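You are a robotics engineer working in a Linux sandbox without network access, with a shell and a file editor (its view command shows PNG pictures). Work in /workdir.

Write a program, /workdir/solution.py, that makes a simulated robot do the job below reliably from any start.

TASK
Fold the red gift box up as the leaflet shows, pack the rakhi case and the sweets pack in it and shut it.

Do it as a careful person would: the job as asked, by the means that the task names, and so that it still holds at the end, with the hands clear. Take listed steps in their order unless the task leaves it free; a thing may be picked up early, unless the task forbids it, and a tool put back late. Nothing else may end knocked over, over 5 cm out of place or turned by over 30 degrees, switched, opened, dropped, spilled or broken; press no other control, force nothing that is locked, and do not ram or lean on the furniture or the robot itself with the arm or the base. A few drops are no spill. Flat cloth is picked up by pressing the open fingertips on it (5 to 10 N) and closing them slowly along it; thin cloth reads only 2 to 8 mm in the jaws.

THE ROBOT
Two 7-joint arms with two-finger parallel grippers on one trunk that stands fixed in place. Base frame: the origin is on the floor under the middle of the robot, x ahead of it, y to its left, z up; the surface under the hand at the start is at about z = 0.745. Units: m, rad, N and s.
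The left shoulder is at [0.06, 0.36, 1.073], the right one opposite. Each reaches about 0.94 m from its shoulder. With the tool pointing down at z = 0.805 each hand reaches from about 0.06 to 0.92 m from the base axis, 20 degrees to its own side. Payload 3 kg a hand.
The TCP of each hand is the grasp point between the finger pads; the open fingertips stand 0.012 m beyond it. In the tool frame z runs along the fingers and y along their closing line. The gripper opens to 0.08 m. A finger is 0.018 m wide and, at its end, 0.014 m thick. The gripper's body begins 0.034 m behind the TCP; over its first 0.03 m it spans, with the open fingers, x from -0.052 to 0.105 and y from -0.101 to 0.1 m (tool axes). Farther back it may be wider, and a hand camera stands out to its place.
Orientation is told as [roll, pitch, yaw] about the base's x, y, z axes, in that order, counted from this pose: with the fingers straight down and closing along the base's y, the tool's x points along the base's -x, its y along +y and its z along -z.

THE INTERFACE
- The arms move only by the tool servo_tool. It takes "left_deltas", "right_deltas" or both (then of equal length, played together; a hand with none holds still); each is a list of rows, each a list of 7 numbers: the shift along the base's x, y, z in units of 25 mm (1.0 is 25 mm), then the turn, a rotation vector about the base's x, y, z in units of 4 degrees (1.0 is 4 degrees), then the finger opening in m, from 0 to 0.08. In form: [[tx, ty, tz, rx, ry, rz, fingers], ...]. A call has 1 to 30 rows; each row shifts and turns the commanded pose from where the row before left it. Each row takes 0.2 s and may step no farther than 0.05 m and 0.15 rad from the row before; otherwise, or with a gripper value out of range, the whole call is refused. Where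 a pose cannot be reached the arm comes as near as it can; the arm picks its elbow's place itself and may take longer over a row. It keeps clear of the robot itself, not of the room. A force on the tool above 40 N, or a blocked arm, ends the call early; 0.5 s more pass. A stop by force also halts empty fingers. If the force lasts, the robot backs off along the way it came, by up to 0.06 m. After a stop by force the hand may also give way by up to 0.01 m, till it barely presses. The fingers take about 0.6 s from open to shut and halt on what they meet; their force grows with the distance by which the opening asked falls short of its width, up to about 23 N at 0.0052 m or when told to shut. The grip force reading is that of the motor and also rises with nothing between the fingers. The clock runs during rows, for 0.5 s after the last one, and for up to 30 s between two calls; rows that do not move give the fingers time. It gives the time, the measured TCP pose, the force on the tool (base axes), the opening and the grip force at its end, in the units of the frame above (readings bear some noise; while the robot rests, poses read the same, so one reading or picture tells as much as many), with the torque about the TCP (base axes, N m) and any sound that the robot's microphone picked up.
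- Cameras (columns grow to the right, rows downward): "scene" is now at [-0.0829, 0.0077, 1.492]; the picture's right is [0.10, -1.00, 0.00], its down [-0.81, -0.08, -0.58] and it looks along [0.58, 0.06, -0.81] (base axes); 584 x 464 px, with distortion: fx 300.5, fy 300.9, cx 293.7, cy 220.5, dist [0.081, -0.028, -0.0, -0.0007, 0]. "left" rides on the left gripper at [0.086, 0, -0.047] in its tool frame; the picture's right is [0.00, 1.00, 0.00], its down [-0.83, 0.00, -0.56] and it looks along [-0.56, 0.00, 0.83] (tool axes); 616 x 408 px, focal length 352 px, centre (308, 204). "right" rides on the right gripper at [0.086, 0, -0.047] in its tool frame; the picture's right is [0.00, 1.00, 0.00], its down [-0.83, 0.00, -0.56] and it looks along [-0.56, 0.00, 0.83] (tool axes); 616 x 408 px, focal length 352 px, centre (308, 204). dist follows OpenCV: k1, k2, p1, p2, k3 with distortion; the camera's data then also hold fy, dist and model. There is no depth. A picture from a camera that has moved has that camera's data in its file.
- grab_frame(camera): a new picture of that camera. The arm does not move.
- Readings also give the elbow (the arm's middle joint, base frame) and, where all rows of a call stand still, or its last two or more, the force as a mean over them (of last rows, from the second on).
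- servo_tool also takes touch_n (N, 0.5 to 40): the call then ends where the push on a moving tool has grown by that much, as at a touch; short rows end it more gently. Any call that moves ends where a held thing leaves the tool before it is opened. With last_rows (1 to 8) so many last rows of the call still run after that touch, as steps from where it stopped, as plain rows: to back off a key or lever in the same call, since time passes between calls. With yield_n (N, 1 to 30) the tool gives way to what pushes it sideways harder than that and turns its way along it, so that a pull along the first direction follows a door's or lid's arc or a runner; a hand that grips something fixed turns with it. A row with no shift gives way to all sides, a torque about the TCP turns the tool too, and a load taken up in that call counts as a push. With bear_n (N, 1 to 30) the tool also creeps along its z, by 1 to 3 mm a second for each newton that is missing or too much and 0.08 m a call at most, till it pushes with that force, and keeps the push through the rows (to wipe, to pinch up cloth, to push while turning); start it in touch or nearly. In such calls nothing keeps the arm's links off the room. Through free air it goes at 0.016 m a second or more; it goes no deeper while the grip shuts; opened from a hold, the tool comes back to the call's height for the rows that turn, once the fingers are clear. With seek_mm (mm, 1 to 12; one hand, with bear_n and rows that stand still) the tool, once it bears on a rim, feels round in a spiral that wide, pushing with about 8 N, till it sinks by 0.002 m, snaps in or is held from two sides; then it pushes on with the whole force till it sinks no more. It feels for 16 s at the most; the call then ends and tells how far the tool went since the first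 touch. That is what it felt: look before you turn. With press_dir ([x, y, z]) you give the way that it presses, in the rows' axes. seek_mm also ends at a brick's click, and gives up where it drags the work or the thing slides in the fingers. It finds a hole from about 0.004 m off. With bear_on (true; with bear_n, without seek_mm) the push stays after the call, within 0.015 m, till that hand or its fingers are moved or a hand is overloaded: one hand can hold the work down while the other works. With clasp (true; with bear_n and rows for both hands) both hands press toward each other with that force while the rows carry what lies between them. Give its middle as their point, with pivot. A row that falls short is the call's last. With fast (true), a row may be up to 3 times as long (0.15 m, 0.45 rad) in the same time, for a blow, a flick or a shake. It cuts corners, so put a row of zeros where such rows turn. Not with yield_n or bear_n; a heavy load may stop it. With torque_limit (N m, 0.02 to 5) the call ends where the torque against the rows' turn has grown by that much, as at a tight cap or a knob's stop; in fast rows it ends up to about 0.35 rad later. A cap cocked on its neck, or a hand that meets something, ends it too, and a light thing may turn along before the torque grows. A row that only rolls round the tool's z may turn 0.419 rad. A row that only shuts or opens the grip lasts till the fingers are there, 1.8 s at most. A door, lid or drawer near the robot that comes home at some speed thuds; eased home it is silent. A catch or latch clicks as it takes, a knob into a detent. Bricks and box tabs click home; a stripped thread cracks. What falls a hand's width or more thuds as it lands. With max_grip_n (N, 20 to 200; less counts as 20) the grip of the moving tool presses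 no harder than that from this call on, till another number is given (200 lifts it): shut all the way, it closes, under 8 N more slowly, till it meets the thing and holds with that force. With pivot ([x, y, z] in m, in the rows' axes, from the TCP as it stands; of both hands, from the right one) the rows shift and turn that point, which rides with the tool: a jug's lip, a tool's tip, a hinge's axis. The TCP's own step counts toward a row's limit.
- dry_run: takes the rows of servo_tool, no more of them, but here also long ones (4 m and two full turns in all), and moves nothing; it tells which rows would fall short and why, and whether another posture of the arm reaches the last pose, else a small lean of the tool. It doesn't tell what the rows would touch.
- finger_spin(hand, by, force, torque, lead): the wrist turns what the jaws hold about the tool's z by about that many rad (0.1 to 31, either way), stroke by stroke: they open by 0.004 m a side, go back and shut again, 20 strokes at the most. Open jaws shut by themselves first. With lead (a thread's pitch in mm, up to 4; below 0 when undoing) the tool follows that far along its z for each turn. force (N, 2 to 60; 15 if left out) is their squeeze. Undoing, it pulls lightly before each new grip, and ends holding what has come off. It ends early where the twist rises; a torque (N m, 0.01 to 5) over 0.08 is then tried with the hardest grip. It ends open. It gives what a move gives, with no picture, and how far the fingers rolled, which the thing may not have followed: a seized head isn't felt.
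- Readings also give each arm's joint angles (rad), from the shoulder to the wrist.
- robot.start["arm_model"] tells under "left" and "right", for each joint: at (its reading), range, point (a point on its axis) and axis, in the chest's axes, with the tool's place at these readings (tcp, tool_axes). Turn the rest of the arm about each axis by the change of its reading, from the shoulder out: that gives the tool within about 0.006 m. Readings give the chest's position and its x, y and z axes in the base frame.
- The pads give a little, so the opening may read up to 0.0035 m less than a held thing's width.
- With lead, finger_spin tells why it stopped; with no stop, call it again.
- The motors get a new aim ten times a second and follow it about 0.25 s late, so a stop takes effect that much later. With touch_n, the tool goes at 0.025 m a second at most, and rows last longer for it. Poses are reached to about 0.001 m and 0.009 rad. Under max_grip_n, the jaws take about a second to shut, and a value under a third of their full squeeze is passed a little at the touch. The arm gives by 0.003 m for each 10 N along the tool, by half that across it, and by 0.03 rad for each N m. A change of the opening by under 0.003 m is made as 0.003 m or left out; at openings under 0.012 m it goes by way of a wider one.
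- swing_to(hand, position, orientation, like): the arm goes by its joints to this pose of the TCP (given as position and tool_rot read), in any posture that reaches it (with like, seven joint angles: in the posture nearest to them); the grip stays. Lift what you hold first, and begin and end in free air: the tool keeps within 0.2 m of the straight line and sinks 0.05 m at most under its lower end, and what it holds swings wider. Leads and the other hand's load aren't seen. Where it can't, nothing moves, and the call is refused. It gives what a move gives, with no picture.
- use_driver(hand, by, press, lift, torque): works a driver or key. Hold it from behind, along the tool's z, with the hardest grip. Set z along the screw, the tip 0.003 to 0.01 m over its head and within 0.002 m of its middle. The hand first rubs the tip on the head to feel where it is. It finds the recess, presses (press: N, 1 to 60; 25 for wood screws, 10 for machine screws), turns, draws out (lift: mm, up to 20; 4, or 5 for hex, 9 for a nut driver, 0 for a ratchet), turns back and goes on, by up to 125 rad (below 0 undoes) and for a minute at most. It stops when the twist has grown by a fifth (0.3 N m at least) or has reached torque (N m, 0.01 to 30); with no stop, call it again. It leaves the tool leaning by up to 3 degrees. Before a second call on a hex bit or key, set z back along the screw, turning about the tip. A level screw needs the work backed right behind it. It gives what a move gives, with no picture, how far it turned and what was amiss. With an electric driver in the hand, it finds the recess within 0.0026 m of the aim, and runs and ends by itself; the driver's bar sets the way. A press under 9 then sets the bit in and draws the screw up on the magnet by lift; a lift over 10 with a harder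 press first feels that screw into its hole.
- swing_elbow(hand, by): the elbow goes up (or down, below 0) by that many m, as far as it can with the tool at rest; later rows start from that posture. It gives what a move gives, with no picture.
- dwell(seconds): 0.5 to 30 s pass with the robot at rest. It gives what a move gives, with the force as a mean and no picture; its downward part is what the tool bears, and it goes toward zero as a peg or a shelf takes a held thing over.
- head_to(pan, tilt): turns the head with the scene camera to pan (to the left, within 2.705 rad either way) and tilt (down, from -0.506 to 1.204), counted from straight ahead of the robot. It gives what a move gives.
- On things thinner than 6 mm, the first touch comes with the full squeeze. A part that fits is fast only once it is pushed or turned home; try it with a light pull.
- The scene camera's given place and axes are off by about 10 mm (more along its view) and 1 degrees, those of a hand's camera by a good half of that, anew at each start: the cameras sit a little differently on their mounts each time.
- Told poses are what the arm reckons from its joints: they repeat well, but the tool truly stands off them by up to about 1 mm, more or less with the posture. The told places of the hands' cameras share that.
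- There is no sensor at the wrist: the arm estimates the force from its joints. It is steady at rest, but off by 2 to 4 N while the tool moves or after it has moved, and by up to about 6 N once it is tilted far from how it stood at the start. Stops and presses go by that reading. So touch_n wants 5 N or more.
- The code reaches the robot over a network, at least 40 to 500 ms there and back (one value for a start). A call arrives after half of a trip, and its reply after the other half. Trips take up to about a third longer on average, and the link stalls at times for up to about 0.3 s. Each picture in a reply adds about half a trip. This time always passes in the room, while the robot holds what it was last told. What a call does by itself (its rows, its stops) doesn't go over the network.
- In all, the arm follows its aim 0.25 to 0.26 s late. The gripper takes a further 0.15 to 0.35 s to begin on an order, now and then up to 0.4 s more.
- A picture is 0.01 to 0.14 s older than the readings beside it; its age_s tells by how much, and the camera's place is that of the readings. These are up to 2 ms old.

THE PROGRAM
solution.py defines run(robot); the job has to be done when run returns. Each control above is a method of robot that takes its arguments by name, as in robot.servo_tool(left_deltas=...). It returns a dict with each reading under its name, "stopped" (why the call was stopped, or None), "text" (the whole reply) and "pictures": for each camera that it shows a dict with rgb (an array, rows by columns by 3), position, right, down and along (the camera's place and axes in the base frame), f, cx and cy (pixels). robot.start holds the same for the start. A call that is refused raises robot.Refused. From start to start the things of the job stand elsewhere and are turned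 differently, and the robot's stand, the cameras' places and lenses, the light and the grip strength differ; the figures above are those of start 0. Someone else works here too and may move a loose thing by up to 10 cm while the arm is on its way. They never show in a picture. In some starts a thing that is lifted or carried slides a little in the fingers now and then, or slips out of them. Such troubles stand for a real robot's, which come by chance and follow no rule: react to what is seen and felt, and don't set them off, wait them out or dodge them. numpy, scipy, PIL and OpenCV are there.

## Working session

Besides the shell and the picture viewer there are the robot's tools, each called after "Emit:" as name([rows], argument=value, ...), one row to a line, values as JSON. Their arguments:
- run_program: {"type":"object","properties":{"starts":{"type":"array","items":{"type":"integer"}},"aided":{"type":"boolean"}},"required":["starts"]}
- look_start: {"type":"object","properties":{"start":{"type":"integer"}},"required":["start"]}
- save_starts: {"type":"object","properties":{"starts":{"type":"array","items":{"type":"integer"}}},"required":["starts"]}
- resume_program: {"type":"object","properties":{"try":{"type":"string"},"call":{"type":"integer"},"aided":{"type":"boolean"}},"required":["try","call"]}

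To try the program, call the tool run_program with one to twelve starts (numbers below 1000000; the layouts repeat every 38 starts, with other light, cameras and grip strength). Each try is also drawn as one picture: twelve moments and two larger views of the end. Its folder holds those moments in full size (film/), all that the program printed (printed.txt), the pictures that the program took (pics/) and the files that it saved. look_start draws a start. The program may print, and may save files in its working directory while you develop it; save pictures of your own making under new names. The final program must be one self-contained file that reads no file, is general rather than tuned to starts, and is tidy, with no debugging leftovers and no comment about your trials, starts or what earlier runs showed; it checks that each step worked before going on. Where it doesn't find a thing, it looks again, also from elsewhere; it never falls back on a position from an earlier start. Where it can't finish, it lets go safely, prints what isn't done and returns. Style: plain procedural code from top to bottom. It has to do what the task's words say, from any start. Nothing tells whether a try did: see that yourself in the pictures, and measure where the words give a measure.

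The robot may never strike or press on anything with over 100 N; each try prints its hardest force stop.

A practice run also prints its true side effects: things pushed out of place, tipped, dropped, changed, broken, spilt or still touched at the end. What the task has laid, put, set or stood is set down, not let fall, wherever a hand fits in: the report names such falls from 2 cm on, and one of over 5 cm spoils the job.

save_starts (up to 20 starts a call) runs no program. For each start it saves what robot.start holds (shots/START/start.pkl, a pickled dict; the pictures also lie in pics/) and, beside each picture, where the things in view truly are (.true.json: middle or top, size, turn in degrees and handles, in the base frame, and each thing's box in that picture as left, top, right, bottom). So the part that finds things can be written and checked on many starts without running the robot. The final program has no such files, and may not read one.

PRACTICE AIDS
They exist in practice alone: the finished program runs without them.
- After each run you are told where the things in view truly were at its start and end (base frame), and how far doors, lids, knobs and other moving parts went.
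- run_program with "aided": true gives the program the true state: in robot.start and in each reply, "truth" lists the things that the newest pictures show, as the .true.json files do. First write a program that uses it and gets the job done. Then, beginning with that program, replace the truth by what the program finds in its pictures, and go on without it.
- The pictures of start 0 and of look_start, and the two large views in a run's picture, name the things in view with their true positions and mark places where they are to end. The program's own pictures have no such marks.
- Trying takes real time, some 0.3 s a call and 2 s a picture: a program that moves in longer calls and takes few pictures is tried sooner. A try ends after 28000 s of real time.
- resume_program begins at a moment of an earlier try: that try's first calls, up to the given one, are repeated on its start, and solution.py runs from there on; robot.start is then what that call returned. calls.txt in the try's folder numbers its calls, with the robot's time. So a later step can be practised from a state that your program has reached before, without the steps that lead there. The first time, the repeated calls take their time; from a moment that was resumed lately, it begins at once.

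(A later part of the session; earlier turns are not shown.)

```bash
cd /workdir && wc -l src/* && cat src/a_head.py src/e_run.py dev/hook.py dev/mk.py
```

```text
   91 src/a_head.py
  315 src/b_vision.py
  247 src/c_motion.py
  518 src/d_steps.py
   29 src/e_run.py
 1200 total
"""Folds the red gift box as its leaflet shows, packs the rakhi case and the sweets in it and shuts it.

Lengths are in mm and angles in degrees. The box frame has its origin on the table under the middle of
the box's floor: u to the right as seen from the front wall, v toward the lid, z up.
A pose of a hand is (place of the TCP, tool axes, finger opening), in the base frame.
"""
from contextlib import suppress

import cv2
import numpy as np
from scipy.optimize import least_squares, minimize
from scipy.spatial.transform import Rotation

TABLE = 745.0
CARD = 3.0
WALL = 45.1
LID = 143.2
TIP = 12.4
FINGER_HALF_WIDTH = 9.0
FINGER_THICKNESS = 13.2
X, Y, Z = np.eye(3)
BACK_CREASE = np.array([0, 76.5, CARD / 2])
LEFT, RIGHT = -1, 1
NAME = {LEFT: "left", RIGHT: "right"}
CAMERAS = ("scene", "left", "right")

# The flat blank, panel by panel: parent, outline (anticlockwise, the crease to the parent first) and
# the outline's edges that are creases. The panels of the right half are mirrored to the left.
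MIDDLE_PANELS = {
    "floor": (None, [(-81.5, -76.5), (81.5, -76.5), (81.5, 76.5), (-81.5, 76.5)], (0, 1, 2, 3)),
    "front wall": ("floor", [(82.5, -76.5), (-82.5, -76.5), (-82.5, -121.6), (82.5, -121.6)], (0, 2)),
    "wall top": ("front wall", [(78.6, -121.6), (-78.6, -121.6), (-78.6, -128.3), (78.6, -128.3)], (0, 2)),
    "inner wall": ("wall top", [(78.6, -128.3), (-78.6, -128.3), (-75.8, -171.8), (75.8, -171.8)], (0, 2)),
    "back wall": ("floor", [(-81.3, 76.5), (81.3, 76.5), (81.3, 121.6), (-81.3, 121.6)], (0, 2)),
    "lid": ("back wall", [(-77, 121.6), (77, 121.6), (77, 264.8), (-77, 264.8)], (0, 1, 2, 3)),
    "flap": ("lid", [(-71.9, 264.8), (71.9, 264.8), (60.5, 300.4), (-60.5, 300.4)], (0,)),
}
RIGHT_PANELS = {
    "side": ("floor", [(81.5, 73), (81.5, -73), (126.5, -73), (126.5, 73)], (0, 1, 3)),
    "front ear": ("side", [(124.5, -73), (85, -73), (85, -132.4), (114.6, -132.4), (124.5, -112)], (0,)),
    "back ear": ("side", [(85, 73), (124.5, 73), (124.5, 105), (114.6, 125), (85, 125)], (0,)),
    "tab": ("inner wall", [(63, -171.8), (27, -171.8), (28, -174.7), (62, -174.7)], (0,)),
    "wing": ("lid", [(77, 257.5), (77, 127), (87, 129.8), (100.5, 143), (113.9, 167), (113.9, 243)], (0,)),
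}
PANELS = {name: (parent, np.array(outline, float), creases) for name, (parent, outline, creases) in MIDDLE_PANELS.items()}
for part, (parent, outline, creases) in RIGHT_PANELS.items():
    mirrored = [outline[(1 - i) % len(outline)] for i in range(len(outline))]
    PANELS["right " + part] = ("right side" if parent == "side" else parent, np.array(outline, float), creases)
    PANELS["left " + part] = ("left side" if parent == "side" else parent, np.array(mirrored, float) * (-1, 1),
                              tuple(-i % len(outline) for i in creases))
PACKS = {"rakhi case": (120.0, 42.0, 18.0), "sweets pack": (90.0, 50.0, 18.0)}
OWNER = {"rakhi case": LEFT, "sweets pack": RIGHT}
SEAT = {"rakhi case": -26.0, "sweets pack": 41.0}
PACK_GRIP = 6.0
POSE = {"x": 50.0, "y": 50.0, "yaw": 20.0}

TRAVEL_HEIGHT = 190.0
STIFFNESS = 2.6

# Sweeping an ear: its angle, the angle of its side, and the fingertips' distance from its crease and their height.
EAR_SWEEP = ((-60, -20, 0, 45, 68, 105, 130, 155, 175), (78, 82, 85, 88, 88, 82, 80, 79, 79),
             (42, 48, 55, 46, 39, 26, 30, 25, 21), (20, 20, 20, 21, 24, 35, 36, 35, 35))
# Rolling the front: v and z of the finger's leading edge, and the hand's lean; then v, z and opening of the jaws.
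FRONT_ROLL = ((-190, 25, 5), (-184, 7, 5), (-175, 8, 5), (-163, 14, 7), (-155, 26, 9), (-145, 40, 12), (-130, 55, 15),
              (-112, 68, 15), (-95, 78, 15), (-75, 81, 12), (-60, 82, 9), (-44, 71, 3), (-33, 53, 0), (-33, 44, 0),
              (-35, 38, 0), (-38, 32, 0), (-41, 26, 0))
FRONT_SQUEEZE = ((-71, 8, 40), (-68, 7, 34), (-66, 7, 28), (-68, 7, 22), (-71, 7, 16), (-73, 7, 12))
# Bringing the lid over: the angles of the back wall and the lid, the finger's distance from their crease, and its lean.
LID_SWING = ((30, 0, 130, 30), (40, 0, 130, 30), (52, 1, 130, 30), (64, 3, 128, 30), (76, 5, 126, 32), (88, 8, 122, 36),
             (90, 18, 108, 40), (90, 28, 90, 40), (90, 36, 80, 40), (90, 46, 78, 36))

# What has been measured: the box's x, y and yaw, the angle of each crease, whether the box has rocked back onto its
# open lid, the table's edge, and each camera's offset on its mount.
known = {}
white = {}    # each camera's colour of the pale table
aim = {}      # the pose that each hand was last told
reading = {}  # the robot's last readings


def turn(axis, angle):
    return Rotation.from_rotvec(np.radians(angle) * np.asarray(axis, float)).as_matrix()


def unit(angle):
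    return np.array([np.cos(np.radians(angle)), np.sin(np.radians(angle))])


def wrapped(angle):
    return (angle + 180) % 360 - 180


STEPS = [
    ("finding the blank", look_around),
    ("making room", clear_table),
    ("laying the blank straight", square_up),
    ("raising the sides", raise_sides),
    ("turning the ears in", turn_ears_in),
    ("rolling the front wall", roll_front),
    ("creasing the lid", crease_lid),
    ("raising the back wall", raise_back),
    ("folding the wings", fold_wings),
    ("folding the flap", fold_flap),
    ("packing the gifts", pack_all),
    ("shutting the lid", shut_lid),
]


def run(robot):
    reading.update(robot.start)
    known.update({name: 0.0 for name in PANELS}, x=0.0, y=0.0, yaw=0.0, rocked=0)
    known.update({(camera, i): 0.0 for camera in CAMERAS for i in range(6)})
    for hand in NAME:
        aim[hand] = (*measured(hand), width(hand))
    for index, (what, step) in enumerate(STEPS):
        try:
            step(robot)
        except (RuntimeError, robot.Refused) as trouble:
            print(f"Stopped while {what}: {trouble}. Not done: {', '.join(name for name, _ in STEPS[index:])}.")
            let_go(robot)
            return


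# ======== dev hook
import time as _time, inspect as _ins
np.set_printoptions(suppress=True,precision=1,linewidth=200)
def log(*a):
    with open('log.txt','a') as f: f.write(' '.join(str(x) for x in a)+'\n')
_SH={'left side':'LS','right side':'RS','left front ear':'LFE','right front ear':'RFE','left back ear':'LBE','right back ear':'RBE','front wall':'FW','wall top':'WT','inner wall':'IW','back wall':'BW','lid':'LID','left wing':'LW','right wing':'RW','flap':'FL'}
_T={}; _N=[0]; _last={}; _seen={}
def _take(r):
    t=r.get('truth')
    if t is None: return
    for x in (t['things'] if isinstance(t,dict) else t):
        n=x['name'].replace('red gift box ','').replace('lid wing','wing').replace('lid flap','flap'); _T[n]=x; _seen[n]=_N[0]
class _Rb:
    def __init__(s,r): s.r=r; s.start=r.start; s.Refused=r.Refused
    def __getattr__(s,n):
        def f(**k):
            r=getattr(s.r,n)(**k); _N[0]+=1; _take(r)
            if n!='grab_frame':
                if r.get('stopped'): log('   STOP #%d'%_N[0],_who(),r['stopped'][:80],*[np.round(r[h+'_joint angles'],2).tolist() for h in ('left','right')])
                for l in r['text'].split('\n'):
                    if l.split(':')[0] not in s.start and not any(w in l for w in ('mean','still pressing','stops so far','joints allow','stopped in row','hardest press')): log('   NOTE #%d'%_N[0],_who(),l[:200],*([np.round(r[h+'_joint angles'],2).tolist() for h in ('left','right')] if 'leant' in l else []))
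            return r
        return f
def _who(): return '<'.join([f.function for f in _ins.stack(0) if not f.function.startswith('_') and f.function not in ('f','move','run','<module>','<lambda>','<listcomp>')][:2])
def _true():
    ch=[]
    for n,s in _SH.items():
        if n in _T and abs(_T[n]['now']-_last.get(n,0))>1.5: ch.append('%s=%.0f'%(s,_T[n]['now'])); _last[n]=_T[n]['now']
    return ' '.join(ch)
def _perr():
    b=_T.get('red gift box')
    if not b: return ''
    c=panel_frames(known)[1][0]
    return 'box(%.0f,%.0f,%.0f) err(%.1f,%.1f,%.1f)'%(known['x'],known['y'],known['yaw'],c[0]-1000*b['centre'][0],c[1]-1000*b['centre'][1],wrapped(known['yaw']-b['yaw']))+(' TILT%d'%b['tilt'] if b['tilt'] else '')
_move=move
def move(robot,paths,**k):
    try: return _move(robot,paths,**k)
    finally:
        w=_who()
        w=w.replace('glide<','')
        if w.split('<')[0] in VERBOSE and not w.startswith('travel'):
            o=''
            for h in paths:
                p,R=measured(h); o+=' %s%s F%s w%.1f'%(NAME[h][0],in_box(p+TIP*R[:,2]),np.array(reading[NAME[h]+'_force'])@turn(Z,known['yaw']),width(h))
            log('  #%d'%_N[0],w.split('<')[0],o,_true())
def _elb(h):
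    e=1000*np.array(reading[NAME[h]+'_elbow']); p,R=measured(h); d=(p-207*R[:,2])[:2]-(60,-360*h); d/=np.linalg.norm(d)
    return -h*(d[0]*(e[1]+360*h)-d[1]*(e[0]-60))
_travel=travel
def travel(robot,goals):
    try: return _travel(robot,goals)
    finally:
        if 'travel' in VERBOSE or max(abs(_elb(h)) for h in goals)>110: log('  #%d elbow'%_N[0],_who(),' '.join('%s out=%.0f q=%s'%(NAME[h][0],_elb(h),np.array(reading[NAME[h]+'_joint angles'])) for h in goals))
_settle=settle_elbow
def settle_elbow(robot,hand):
    q=np.array(reading[NAME[hand]+'_joint angles']); t=reading['time_s']; a=aim[hand][0]; _settle(robot,hand)
    if 'settle' in VERBOSE and t!=reading['time_s']: log('  #%d settle'%_N[0],NAME[hand],q,np.array(reading[NAME[hand]+'_joint angles']),'%.1fs'%(reading['time_s']-t),aim[hand][0]-a)
_locate=locate
def locate(views,changed):
    t=_time.time(); r=_locate(views,changed); changed=[c for x in changed for c in x[0]]
    log('#%d t=%.0f'%(_N[0],reading['time_s']),_who().split('<')[-1],'ok=%.2f'%r,_perr(),' '.join('%s=%.0f'%(s,known[n])+('/%.0f'%_T[n]['now'] if n in _T and _N[0]-_seen[n]<3 else '') for n,s in _SH.items() if n in changed or (n in _T and _N[0]-_seen[n]<3 and abs(_T[n]['now']-known[n])>7)),'%.1fs'%(_time.time()-t)); return r
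_glance=glance
def glance(robot,hand,*a,**k):
    b=np.array([known[x] for x in POSE]); _glance(robot,hand,*a,**k); d=np.array([known[x] for x in POSE])-b
    if abs(d).max()>1.2 or 'glance' in VERBOSE: log('  #%d glance'%_N[0],NAME[hand],d,_perr())
_find_pack=find_pack
def find_pack(view,name,*a,**k):
    p=_find_pack(view,name,*a,**k); t=_T.get(name)
    if p is None or 'pack' in VERBOSE: log('  #%d pack'%_N[0],view['name'],name,p,(p[:2]-1000*np.array(t['centre'][:2])) if t and p is not None else '')
    return p
_run=run
def run(robot):
    rb=_Rb(robot); _take(robot.start); all_steps=list(STEPS)
    def wrap(i,fn):
        def _g(r):
            if RESUME and i==FIRST:
                known.update(RESUME[0]); white.update({k:np.array(v) for k,v in RESUME[1].items()}); aim.update({h:(np.array(a[0]),np.array(a[1]),a[2]) for h,a in RESUME[2].items()}); _N[0]=RESUME[3]
            log('== step',i,fn.__name__,'t=%.0f call=%d'%(reading['time_s'],_N[0]))
            with open('states.txt','a') as f: f.write(repr((i,({k:(None if v is None else float(v)) for k,v in known.items()},{k:v.tolist() for k,v in white.items()},{h:(a[0].tolist(),a[1].tolist(),float(a[2])) for h,a in aim.items()},_N[0])))+'\n')
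            if i>LAST: raise SystemExit
            try: return fn(r)
            except Exception as e: log('FAIL',repr(e)); raise
        return _g
    STEPS[:]=[(n,wrap(i,f)) for i,(n,f) in enumerate(all_steps+[('end',lambda r:None)])][FIRST:]
    try:
        if 'left_position' not in robot.start: rb.start=robot.dwell(seconds=0.5)
        _run(rb)
    except SystemExit: pass
    log('END',_perr(),' '.join('%s=%.0f'%(s,_T[n]['now']) for n,s in _SH.items() if n in _T),'edge',known.get('edge'))

def from_truth(robot,pose_too=True):
    for c in CAMERAS: robot.grab_frame(camera=c)
    b=_T['red gift box']
    if pose_too: known.update(x=1000*b['centre'][0],y=1000*b['centre'][1],yaw=b['yaw'])
    for n in _SH:
        if n in _T: known[n]=_T[n]['now']
    reading.update(robot.dwell(seconds=0.5))
    for h in NAME: aim[h]=(*measured(h),width(h) if width(h)>0.5 else 0)
def show(tag,*hands):
    for h in hands:
        p,R=measured(h); log('  ',tag,NAME[h][0],'tip',in_box(p+TIP*R[:,2]),'off',(p-aim[h][0])@turn(Z,known['yaw']),'F',np.array(reading[NAME[h]+'_force'])@turn(Z,known['yaw']),'w%.1f'%width(h),'q',np.array(reading[NAME[h]+'_joint angles']),_true())
"""mk.py [first last rundir-prefix] [-v a,b]  -> solution.py with dev hook;  mk.py final -> plain"""
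import sys,glob
a=sys.argv[1:]; V=[]
if '-v' in a: i=a.index('-v'); V=a[i+1].split(','); a=a[:i]
XF=None
if '-x' in a: i=a.index('-x'); XF=a[i+1]; a=a[:i]+a[i+2:]
src=''.join(open(f).read() for f in sorted(glob.glob('/workdir/src/?_*.py')))
if a!=['final']:
    first,last=(int(a[0]),int(a[1])) if a else (0,99); res=None
    if first:
        d=glob.glob('/workdir/runs/'+a[2]+'*')[0]; res=[eval(l)[1] for l in open(d+'/states.txt') if eval(l)[0]==first][0]; print('resume',d.split('/')[-1],'call',res[3])
    src+=f'\n\nFIRST,LAST,VERBOSE={first},{last},{V}\nRESUME={res!r}\n'+open('/workdir/dev/hook.py').read()
if XF: src+=open('/workdir/dev/'+XF).read()+'\nSTEPS[FIRST]=("exp",_exp)\n'
compile(src,'solution.py','exec'); open('/workdir/solution.py','w').write(src)
```

```bash
cd /workdir && cat src/b_vision.py
```

```text
# ---------------------------------------------------------------- seeing

def make_view(name, picture):
    """A picture with its colours balanced on the pale table, and how red each pixel is."""
    rgb = picture["rgb"].astype(np.float32) + 4
    if name not in white:
        pixels = rgb.reshape(-1, 3)
        pale = pixels[(pixels.min(1) > 0.65 * pixels.max(1)) & (pixels.max(1) > 70) & (pixels.max(1) < 250)]
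        white[name] = np.median(pale / pale[:, 1:2], axis=0)
    rgb /= white[name]
    red, green, blue = cv2.split(rgb)
    tint = cv2.GaussianBlur(green - blue, (0, 0), 1.0)
    redness = np.maximum(red - green - 1.3 * np.abs(tint), 0)
    return dict(picture, name=name, rgb=rgb, redness=redness, purity=cv2.GaussianBlur(redness / (red + 6), (0, 0), 0.7),
                place=1000 * np.array(picture["position"]), rows=rgb.shape[0] - (4 if name == "scene" else 80),
                axes=np.column_stack([picture["right"], picture["down"], picture["along"]]))


def snap(robot, name):
    return make_view(name, robot.grab_frame(camera=name)["pictures"][name])


def camera_pose(view, state):
    offset = np.array([state[view["name"], i] for i in range(6)])
    return view["place"] + view["axes"] @ offset[:3], view["axes"] @ turn(offset[3:], 1)


def project(view, state, points):
    place, axes = camera_pose(view, state)
    local = (points - place) @ axes
    flat = local[..., :2] / np.maximum(local[..., 2:], 1)
    if "dist" in view:
        k1, k2, p1, p2, k3 = view["dist"]
        x, y = np.moveaxis(np.clip(flat, -1.6, 1.6), -1, 0)
        r = x * x + y * y
        radial = 1 + r * (k1 + r * (k2 + r * k3))
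        flat = np.stack([x * radial + 2 * p1 * x * y + p2 * (r + 2 * x * x),
                         y * radial + p1 * (r + 2 * y * y) + 2 * p2 * x * y], axis=-1)
    return flat * (view["f"], view.get("fy", view["f"])) + (view["cx"], view["cy"])


def in_view(view, pixels):
    return (pixels > 3).all(-1) & (pixels < (view["rgb"].shape[1] - 4, view["rows"])).all(-1)


def read(image, pixels):
    pixels = pixels.astype(np.float32)
    return cv2.remap(image, pixels[..., 0], pixels[..., 1], cv2.INTER_LINEAR)


def outline_marks():
    """Points along the rims of both faces of all panels: panel, place, direction, way out, face, is it a cut edge."""
    marks = []
    for index, (parent, outline, creases) in enumerate(PANELS.values()):
        for edge, (start, end) in enumerate(zip(outline, np.roll(outline, -1, axis=0))):
            length = np.linalg.norm(end - start)
            along = (end - start) / length
            count = max(1, int(length / 6))
            for distance in (np.arange(count) + 0.5) * length / count:
                for face in (-1, 1):
                    marks.append((index, (*(start + along * distance), CARD / 2 * (1 + face)), (*along, 0),
                                  (along[1], -along[0], 0), (0, 0, face), edge not in creases))
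    return [np.array(column) for column in zip(*marks)]


MARK_PANEL, MARK_PLACE, MARK_ALONG, MARK_OUT, MARK_FACE, MARK_CUT = outline_marks()


def panel_frames(state):
    """The turn and the shift that take each panel from the flat blank to its place in the base frame."""
    frames = {}
    for name, (parent, outline, _) in PANELS.items():
        if parent is None:
            axes, rock = turn(Z, state["yaw"]), turn(X, -state["rocked"] * state["back wall"])
            frames[name] = axes @ rock, (state["x"], state["y"], TABLE) + axes @ (BACK_CREASE - rock @ BACK_CREASE)
            continue
        crease = np.append(outline[1] - outline[0], 0)
        hinge = np.append(outline[0], CARD / 2)
        fold = turn(crease / np.linalg.norm(crease), state[name])
        axes, shift = frames[parent]
        frames[name] = axes @ fold, shift + axes @ (hinge - fold @ hinge)
    return np.array([axes for axes, _ in frames.values()]), np.array([shift for _, shift in frames.values()])


def placed(frames, marks, vectors=None):
    """Marks, or vectors that belong to them, in the base frame."""
    panel = MARK_PANEL[marks]
    turned = np.einsum("nij,nj->ni", frames[0][panel], (MARK_PLACE if vectors is None else vectors)[marks])
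    return turned + frames[1][panel] if vectors is None else turned


def first_hit(frames, eye, points):
    """Where the rays from the eye through the points first meet the card, as a share of the way to each point."""
    nearest = np.full(len(points), np.inf)
    for (_, outline, _), axes, shift in zip(PANELS.values(), *frames):
        start, rays = (eye - shift) @ axes, (points - eye) @ axes
        share = ((CARD if start[2] > CARD / 2 else 0) - start[2]) / (rays[:, 2] + 1e-9)
        edges = np.roll(outline, -1, axis=0) - outline
        offsets = (start[:2] + share[:, None] * rays[:, :2])[:, None] - outline
        inside = (edges[:, 0] * offsets[..., 1] - edges[:, 1] * offsets[..., 0] > -1e-6).all(1)
        nearest = np.where(inside & (share > 0), np.minimum(nearest, share), nearest)
    return nearest


def visible_marks(view, state, parts, stripes):
    """The marks at which red has to end in this view, their pixels, and the way out of the red there.

    Red ends at the box's silhouette and, with stripes, also where a brown cut edge faces the camera."""
    frames = panel_frames(state)
    eye = camera_pose(view, state)[0]
    marks = np.flatnonzero(np.isin(MARK_PANEL, [list(PANELS).index(name) for name in parts]))
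    points = placed(frames, marks)
    sight = (eye - points) / np.linalg.norm(eye - points, axis=1, keepdims=True)
    marks = marks[((placed(frames, marks, MARK_FACE) * sight).sum(1) > 0.1) & in_view(view, project(view, state, points))]
    points, out = placed(frames, marks), placed(frames, marks, MARK_OUT)
    distance = np.linalg.norm(eye - points, axis=1)
    sight = (eye - points) / distance[:, None]
    across = np.cross(sight, placed(frames, marks, MARK_ALONG))
    across *= np.sign((across * out).sum(1, keepdims=True)) / np.linalg.norm(across, axis=1, keepdims=True)
    pixel_size = distance / view["f"]
    beside = points + across * (2 + 2 * pixel_size)[:, None]
    behind = first_hit(frames, eye, beside)
    stripe = stripes & MARK_CUT[marks] & (CARD * (out * sight).sum(1) > 1.6 * pixel_size) & (behind > 1 + 3 / distance)
    keep = (first_hit(frames, eye, points) > 1 - 1 / distance) & (np.isinf(behind) | stripe)
    pixels = project(view, state, points[keep])
    along = project(view, state, (points + placed(frames, marks, MARK_ALONG))[keep]) - pixels
    normal = along[:, ::-1] * (1, -1) / np.linalg.norm(along, axis=1, keepdims=True)
    normal *= np.sign((normal * (project(view, state, beside[keep]) - pixels)).sum(1, keepdims=True))
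    return marks[keep], pixels, normal


def red_ends(view, pixels, normal, reach):
    """How far out along each normal the red ends, within reach pixels (nan where it does not)."""
    if len(pixels) == 0:
        return np.zeros(0)
    steps = np.arange(-reach - 2.5, reach + 2.6, 0.5)
    line = pixels[:, None] + steps[:, None] * normal[:, None]
    redness, purity = read(view["redness"], line), read(view["purity"], line)
    drop = redness[:, 2:-6] + redness[:, 3:-5] - redness[:, 5:-3] - redness[:, 6:-2]
    real = (purity[:, :-8] > 0.3) & (np.minimum(purity[:, 8:], purity[:, 6:-2]) < 0.62 * purity[:, :-8])
    real &= in_view(view, line[:, 4:-4])
    peak = (real & (drop > 0))[:, 1:-1] & (drop[:, 1:-1] >= drop[:, :-2]) & (drop[:, 1:-1] > drop[:, 2:])
    steps = steps[5:-5]
    best = np.argmax(peak * drop[:, 1:-1] / (1 + (steps / reach) ** 2), axis=1)
    rows = np.arange(len(pixels))
    before, top, after = (drop[rows, best + i] for i in range(3))
    found = steps[best] + 0.25 * (before - after) / np.minimum(before - 2 * top + after, -1e-3)
    return np.where(peak[rows, best], found, np.nan)


def agreement(views, state, parts=PANELS, reach=2.0):
    """How many of the expected edge points the pictures bear out, and how many there are."""
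    found = np.concatenate([red_ends(view, *visible_marks(view, state, parts, True)[1:], reach) for view in views])
    return np.nansum(np.maximum(1 - 0.5 * (found / reach) ** 2, 0)), len(found)


def fit(views, state, free, parts=PANELS, reaches=(10, 5, 3, 2)):
    """Changes the free values (name: how far it may be off) till the model's edges lie on those in the pictures."""
    start, spread = np.array([state[key] for key in free]), np.array(list(free.values()))

    def with_change(change):
        return {**state, **dict(zip(free, start + change * spread))}

    def misses(change, matches, scale):
        trial = with_change(change)
        frames = panel_frames(trial)
        miss = np.concatenate([((project(view, trial, placed(frames, marks)) - target) * normal).sum(1)
                               for view, marks, target, normal in matches])
        return np.concatenate([0.5 * miss / np.sqrt(np.sqrt(1 + (miss / scale) ** 2)), change])

    change = np.zeros(len(free))
    for reach in reaches:
        matches = []
        for view in views:
            marks, pixels, normal = visible_marks(view, with_change(change), parts, reach <= 3)
            found = red_ends(view, pixels, normal, reach)
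            ok = np.isfinite(found)
            matches.append((view, marks[ok], pixels[ok] + found[ok, None] * normal[ok], normal[ok]))
        change = least_squares(misses, change, args=(matches, reach / 5), diff_step=None, max_nfev=8).x
    return with_change(change)


def search(views, state, parts, shift, angle):
    """The place and turn of the box, within shift and angle, at which most of it falls on red."""
    frames = panel_frames({**state, "x": 0, "y": 0, "yaw": 0})
    marks = np.flatnonzero(np.isin(MARK_PANEL, [list(PANELS).index(name) for name in parts]))[::7]
    points = placed(frames, marks) - 3 * placed(frames, marks, MARK_OUT)
    while shift > 8:
        blur = [cv2.GaussianBlur((view["purity"] > 0.3).astype(np.float32), (0, 0), shift / (60 if view["name"] == "scene" else 25) + 0.5)
                for view in views]
        steps = np.linspace(-shift, shift, 25)
        grid = np.stack(np.meshgrid(state["x"] + steps, state["y"] + steps, [0]), axis=-1).reshape(-1, 1, 3)
        best = -1, None
        for yaw in state["yaw"] + np.linspace(-angle, angle, 31 if angle > 60 else 11):
            score = sum(read(red, project(view, state, grid + points @ turn(Z, yaw).T)).mean(1) for view, red in zip(views, blur))
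            if score.max() > best[0]:
                best = score.max(), {"x": grid[score.argmax(), 0, 0], "y": grid[score.argmax(), 0, 1], "yaw": wrapped(yaw)}
        state = {**state, **best[1]}
        shift, angle = shift / 7, min(angle / 3, 14)
    return state


def with_children(*names):
    family = list(names)
    for name, (parent, _, _) in PANELS.items():
        if parent in family and name not in family:
            family.append(name)
    return family


def span(crease, low, high):
    """The shapes to try for a crease that stands somewhere between two angles."""
    return [{crease: angle} for angle in np.arange(low, high + 1, 1.0 if crease in ("back wall", "lid") else 2.5)]


def scan(views, state, shapes):
    """The state with that one of the shapes, refined, which the pictures bear out best."""
    creases = list(shapes[0])
    parts = creases if "side" in creases[0] else with_children(*creases)
    scores = [agreement(views, {**state, **shape}, parts) for shape in shapes]
    best = shapes[int(np.argmax([found - 0.3 * expected for found, expected in scores]))]
    return fit(views, {**state, **best}, dict.fromkeys(creases, 3.0), parts, reaches=(3, 2))


def locate(views, changed):
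    """Updates the box's pose and angles; changed lists the shapes to try for each part that has been worked.

    Returns the share of the expected edges that are seen."""
    if known["rocked"]:
        changed = [shapes for shapes in changed if "back wall" not in shapes[0]]
    unsure = with_children(*(crease for shapes in changed for crease in shapes[0]))
    free = {**POSE, "back wall": 3.0} if known["rocked"] else POSE
    state = fit(views, known, free, [name for name in PANELS if name not in unsure], reaches=(14, 7, 3))
    for shapes in changed:
        state = scan(views, state, shapes)
    bent = {name: 1.5 for name in PANELS if state[name] != 0}
    state = fit(views, state, {**POSE, **bent}, reaches=(3, 2))
    found, expected = agreement(views, state)
    known.update(state)
    return found / max(expected, 90)


def mount_errors(*cameras):
    return {(camera, i): (6.0 if i < 3 else 0.6) * (2 if camera == "scene" else 1) for camera in cameras for i in range(6)}


def find_blank(view):
    """The flat blank's rough pose in the head's picture, or None. Its ends look much alike, so both are tried."""
    first = search([view], {**known, "x": 520.0, "y": 0.0, "yaw": 0.0}, PANELS, 320, 180)
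    lid_end = 126 * unit(first["yaw"] + 90)
    second = {**first, "x": first["x"] + lid_end[0], "y": first["y"] + lid_end[1], "yaw": wrapped(first["yaw"] + 180)}
    fits = [fit([view], search([view], state, PANELS, 50, 14), {**POSE, **mount_errors("scene")}, reaches=(6, 4, 3, 2))
            for state in (first, second)]
    scores = [agreement([view], state, reach=1.5) for state in fits]
    best = int(scores[1][0] > scores[0][0])
    return fits[best] if scores[best][0] > max(0.6 * scores[best][1], 80) else None


def find_table_edge(view):
    """The x of the table's near edge: the farthest sharp line that runs across in front of the robot."""
    xs, ys = np.arange(150, 470, 2.0), np.arange(-380, 380, 8.0)
    shade = np.log(view["rgb"][..., 1])
    strength = np.zeros(len(xs) - 3)
    for slope in np.linspace(-0.06, 0.06, 25):
        points = np.stack(np.broadcast_arrays(xs[:, None] + slope * ys, ys, TABLE), axis=-1)
        strip = read(shade, project(view, known, points))
        strength = np.maximum(strength, np.percentile(np.abs(strip[3:] - strip[:-3]), 40, axis=1))
    lines = np.flatnonzero(strength > 0.07)
    if len(lines) == 0:
        return None
    near = max(lines[-1] - 4, 0)
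    return xs[near + np.argmax(strength[near:])] + 3


def on_plane(view, pixels, height):
    """Where the rays through these pixels meet the level plane at this height over the table."""
    flat = (np.array(pixels, float) - (view["cx"], view["cy"])) / (view["f"], view.get("fy", view["f"]))
    if "dist" in view:
        flat = cv2.undistortPoints(flat[:, None], np.eye(3), np.array(view["dist"]))[:, 0]
    place, axes = camera_pose(view, known)
    rays = np.column_stack([flat, np.ones(len(flat))]) @ axes.T
    return place + rays * (TABLE + height - place[2]) / rays[:, 2:]


def find_pack(view, name, base=0.0):
    """x, y and the direction of the long side of a pack that lies flat at this height, or None."""
    red, green, blue = cv2.split(np.log(cv2.GaussianBlur(view["rgb"], (0, 0), 0.6)))
    tint = np.minimum((blue - green) / 0.27, (red - green) / 0.15) if name == "rakhi case" else \
        np.minimum((green - red) / 0.25, (green - blue) / 0.1)
    glare = green > np.percentile(green, 50) - 0.35
    colour = cv2.morphologyEx(((tint > 1) | (glare & (tint > 0.35))).astype(np.uint8), cv2.MORPH_CLOSE, np.ones((5, 5), np.uint8))
    blobs = cv2.findContours(colour, cv2.RETR_EXTERNAL, cv2.CHAIN_APPROX_SIMPLE)[0]
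    length, width, height = PACKS[name]
    corners = np.array([(a * length / 2, b * width / 2, c) for a in (-1, 1) for b in (-1, 1) for c in (0, height)])

    def misfit(pose, seen):
        pixels = project(view, known, corners @ turn(Z, pose[2]).T + (pose[0], pose[1], TABLE + base))
        hull = cv2.convexHull(pixels.astype(np.float32))
        common = cv2.intersectConvexConvex(hull, seen)[0]
        return 1 - common / (cv2.contourArea(hull) + cv2.contourArea(seen) - common)

    for blob in sorted(blobs, key=cv2.contourArea, reverse=True)[:3]:
        if cv2.contourArea(blob) < 40:
            break
        cells = (blob.reshape(-1, 1, 2) + 0.5 * np.array([(1, 0), (-1, 0), (0, 1), (0, -1)])).reshape(-1, 2)
        seen = cv2.convexHull(cells.astype(np.float32))
        middle = cv2.minAreaRect(on_plane(view, seen[:, 0], base + height / 2)[:, :2].astype(np.float32))[0]
        guess = np.array(min(((*middle, angle) for angle in range(0, 180, 6)), key=lambda pose: misfit(pose, seen)))
        best = minimize(misfit, guess, args=(seen,), method="Nelder-Mead",
                        options={"initial_simplex": guess + 4 * np.vstack([np.zeros(3), np.eye(3)]), "xatol": 0.05})
        if best.fun < (0.38 if view["name"] == "scene" else 0.2):
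            return best.x
    return None
```

```bash
cd /workdir && cat src/c_motion.py
```

```text
# ---------------------------------------------------------------- moving

def in_base(u, v, z):
    return turn(Z, known["yaw"]) @ (u, v, z) + (known["x"], known["y"], TABLE)


def in_box(point):
    return (point - (known["x"], known["y"], TABLE)) @ turn(Z, known["yaw"])


def upright(camera):
    """Tool axes with the fingers straight down and the hand's camera standing out in this direction."""
    return turn(Z, camera) @ np.diag([1.0, -1.0, -1.0])


def over(x, y, z, camera, opening=80):
    """The pose with the fingertips at height z over this place on the table."""
    return np.array([x, y, TABLE + z + TIP]), upright(camera), opening


def pose(u, v, z, camera, opening=0, toward=0, lean=0, edge=0):
    """The pose with the fingertips at this point of the box frame and the hand's top leaning toward a direction.

    The point meant lies on the fingertips' end face, by edge from their middle in that direction."""
    direction = np.append(unit(known["yaw"] + toward), 0)
    tilt = turn(np.cross(Z, direction), lean)
    axes = tilt @ upright(known["yaw"] + camera)
    return in_base(u, v, z) - edge * tilt @ direction - TIP * axes[:, 2], axes, opening


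def shifted(start, u=0, v=0, z=0, opening=None):
    return start[0] + turn(Z, known["yaw"]) @ (u, v, z), start[1], start[2] if opening is None else opening


def swung(start, point, toward, angle):
    """The pose after tipping toward a direction about a level axis through this point of the box frame."""
    tilt, centre = turn(np.cross(Z, np.append(unit(known["yaw"] + toward), 0)), angle), in_base(*point)
    return centre + tilt @ (start[0] - centre), tilt @ start[1], start[2]


def outward(hand):
    """The direction in the box frame that points to this hand's own side while the lid lies away from the robot."""
    return 90 - 90 * hand


def measured(hand):
    axes = Rotation.from_euler("xyz", reading[NAME[hand] + "_tool_rot"]).as_matrix() @ upright(180)
    return 1000 * np.array(reading[NAME[hand] + "_position"]), axes


def width(hand):
    return float(np.clip(1000 * reading[NAME[hand] + "_gripper_width"], 0, 80))


def move(robot, paths, step=40, swing=8, rest=0, touch=None):
    """Takes the hands together through their poses, at step mm and swing degrees a row, and holds for rest rows.

    Returns whether a touch of so many newtons ended the move; any other stop is an error."""
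    rows, now = {hand: [] for hand in paths}, {hand: aim[hand] for hand in paths}
    for index in range(max(map(len, paths.values()))):
        goals = {hand: path[min(index, len(path) - 1)] for hand, path in paths.items()}
        shifts = {hand: goals[hand][0] - now[hand][0] for hand in paths}
        turns = {hand: Rotation.from_matrix(goals[hand][1] @ now[hand][1].T).as_rotvec(degrees=True) for hand in paths}
        count = max(1, *(int(np.ceil(max(np.linalg.norm(shifts[hand]) / step, np.linalg.norm(turns[hand]) / swing))) for hand in paths))
        for hand in paths:
            rows[hand] += [[*(shifts[hand] / count / 25).tolist(), *(turns[hand] / count / 4).tolist(), goals[hand][2] / 1000]] * count
        now = goals
    for hand in paths:
        rows[hand] += [[0.0] * 6 + rows[hand][-1][6:]] * rest
    options = {} if touch is None else {"touch_n": touch}
    for first in range(0, max(map(len, rows.values())), 30):
        reading.update(robot.servo_tool(**{NAME[hand] + "_deltas": rows[hand][first:first + 30] for hand in paths}, **options))
        if reading["stopped"] or "out of reach" in reading["text"]:
            for hand in aim if reading["stopped"] else paths:
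                aim[hand] = (*measured(hand), rows[hand][min(first + 29, len(rows[hand]) - 1)][6] * 1000 if hand in paths else aim[hand][2])
            if touch is not None and "touch" in (reading["stopped"] or ""):
                return True
            raise RuntimeError(reading["stopped"] or "a hand could not reach its place")
    aim.update(now)
    return False


def glide(robot, paths, step=20):
    """Moves through free air and takes the hands' readings as their new aim, so that small errors do not add up."""
    move(robot, paths, step=step)
    for hand in paths:
        aim[hand] = (*measured(hand), aim[hand][2])


def wait(robot, seconds):
    reading.update(robot.dwell(seconds=seconds))


def jaws(robot, hand, opening):
    move(robot, {hand: [shifted(aim[hand], opening=opening)]}, rest=3)


def wrist_turn(hand, axes):
    """The camera's direction, counted so that the wrist can go straight from one such value to another."""
    middle = 180 + 70 * hand
    return middle + wrapped(np.degrees(np.arctan2(axes[1, 0], axes[0, 0])) - middle)


def travel(robot, goals):
    """Takes the hands straight up, across at a safe height and down to their goals."""
    paths = {}
    for hand, goal in goals.items():
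        start = aim[hand]
        high = [(np.append(end[0][:2], max(end[0][2], TABLE + TRAVEL_HEIGHT + TIP)), end[1], end[2]) for end in (start, goal)]
        halfway = (high[0][0] + high[1][0]) / 2, upright((wrist_turn(hand, start[1]) + wrist_turn(hand, goal[1])) / 2), goal[2]
        paths[hand] = [high[0], halfway, high[1], goal]
    glide(robot, paths, step=45)
    for hand, goal in goals.items():
        if goal[0][2] > TABLE + 240:
            settle_elbow(robot, hand)


def settle_elbow(robot, hand):
    """Brings a wandering elbow back over the line from shoulder to hand, away from the walls."""
    joints = reading[NAME[hand] + "_joint angles"]
    if abs(joints[2]) > 0.35:
        place, axes, _ = aim[hand]
        with suppress(robot.Refused):
            reading.update(robot.swing_to(hand=NAME[hand], position=(place / 1000).tolist(),
                                          orientation=Rotation.from_matrix(axes @ upright(180).T).as_euler("xyz").tolist(),
                                          like=[joints[0] + joints[2], joints[1], 0, joints[3], 0, joints[5], joints[6]]))
            aim[hand] = (*measured(hand), aim[hand][2])


def aside(hand):
    return over(500, -300 * hand, 290, 180 + 90 * hand)


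def lookout(hand, v):
    """Where this hand's camera sees the box from its own side, with this part of the box in the middle."""
    x, y, _ = in_base(0, v, 0)
    return over(min(x, 640), y - 140 * hand, 240, 180 + 90 * hand)


def press(robot, hand, force):
    """From a light touch, presses down so hard. The arm gives forward as it does, which is allowed for."""
    depth = force / STIFFNESS
    move(robot, {hand: [(aim[hand][0] - (0.3 * depth, 0, depth), *aim[hand][1:])]}, step=3, rest=1)


def lift_off(robot, hand):
    """Takes the load off a pressing hand slowly and raises it clear of the box."""
    start = measured(hand)[0], *aim[hand][1:]
    move(robot, {hand: [shifted(start, z=8)]}, step=4)
    move(robot, {hand: [shifted(start, z=max(TABLE + TRAVEL_HEIGHT - start[0][2], 10))]}, step=25)


def let_go(robot):
    """Opens what is gripped and takes both hands up and to their sides."""
    for hand in NAME:
        aim[hand] = (*measured(hand), min(width(hand) + 14 * (width(hand) > 2), 80))
    move(robot, {hand: [aim[hand]] for hand in NAME}, rest=3)
    move(robot, {hand: [shifted(aim[hand], z=25)] for hand in NAME}, step=6)
    travel(robot, {hand: aside(hand) for hand in NAME})


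# ---------------------------------------------------------------- keeping track of the box

def survey(robot, *changed, v=50):
    """Measures the box with the hands' cameras. If it is not where it was, the head's camera looks for it."""
    rests = (known["rocked"], 1 - known["rocked"]) if known["back wall"] > 15 else (0,)
    for attempt in range(3):
        travel(robot, {hand: lookout(hand, v) for hand in NAME})
        views = [snap(robot, name) for name in NAME.values()]
        before = dict(known)
        for shifted_away in (False, True):
            for rocked in rests:
                known.update(before, rocked=rocked)
                if shifted_away:
                    known.update(search(views, known, PANELS, 50, 14))
                if locate(views, changed) > 0.55:
                    return
        known.update(before)
        travel(robot, {hand: aside(hand) for hand in NAME})
        known.update(search([snap(robot, camera) for camera in CAMERAS], known, PANELS, 150, 40 + 70 * attempt))
    raise RuntimeError("the box does not look as it should")


def glance(robot, hand):
    """Refines the box's pose from where this hand hovers, and makes sure that the box is still there."""
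    views = [snap(robot, NAME[hand])]
    state = fit(views, known, {"x": 1.5, "y": 1.5, "yaw": 0.4}, reaches=(12, 6, 3))
    found, expected = agreement(views, state, reach=4)
    if expected >= 25:
        if found < 0.35 * expected:
            raise RuntimeError("the box has moved")
        known.update({key: state[key] for key in POSE})


def approach(robot, hand, goal, height=90):
    """Brings the hand to this height over the pose goal and glances at the box. An idle hand makes way."""
    goals = {hand: shifted(goal, z=height)}
    if aim[-hand][0][2] > TABLE + TRAVEL_HEIGHT - 10:
        goals[-hand] = aside(-hand)
    travel(robot, goals)
    glance(robot, hand)


def pin(robot, hand, goal, force=27):
    """Holds the box down on the table with this hand's fingertips; goal() gives their pose."""
    approach(robot, hand, goal())
    glide(robot, {hand: [shifted(goal(), z=12)]})
    move(robot, {hand: [goal()]}, step=4)
    press(robot, hand, force)


def backed(goal, distance):
    return goal[0] - distance * goal[1][:, 2], *goal[1:]


def pinch(robot, hand, goal, thickness):
    """Takes a standing wall of the box between the jaws; goal() gives their pose."""
    approach(robot, hand, backed(goal(), 50), 40)
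    glide(robot, {hand: [backed(goal(), 45)]})
    if move(robot, {hand: [backed(goal(), 12)]}, step=5, touch=9):
        raise RuntimeError("a finger came down on the wall")
    move(robot, {hand: [goal()]}, step=8)
    jaws(robot, hand, 0)
    if not thickness - 2.5 < width(hand) < thickness + 4:
        raise RuntimeError("the wall is not between the jaws")


def release(robot, hand):
    jaws(robot, hand, width(hand) + 16)
    move(robot, {hand: [shifted(aim[hand], z=60)]}, step=15)


def tip_box(robot, hand, hinge, toward, top):
    """Tips the gripped box about a crease whose panel stays on the table, which bends that crease, and sets it
    down again. If the other hand holds the panel, it leaves as the crease goes slack."""
    start = aim[hand]

    def arc(first, last):
        return [swung(start, hinge, toward, angle) for angle in np.linspace(first, last, int(abs(last - first) / 4) + 2)[1:]]

    move(robot, {hand: arc(0, top)}, step=15, rest=12)
    move(robot, {hand: arc(top, 0.6 * top)}, step=15)
    if aim[-hand][0][2] < TABLE + 50:
        lift_off(robot, -hand)
    move(robot, {hand: arc(0.6 * top, 0)}, step=15, rest=2)
```

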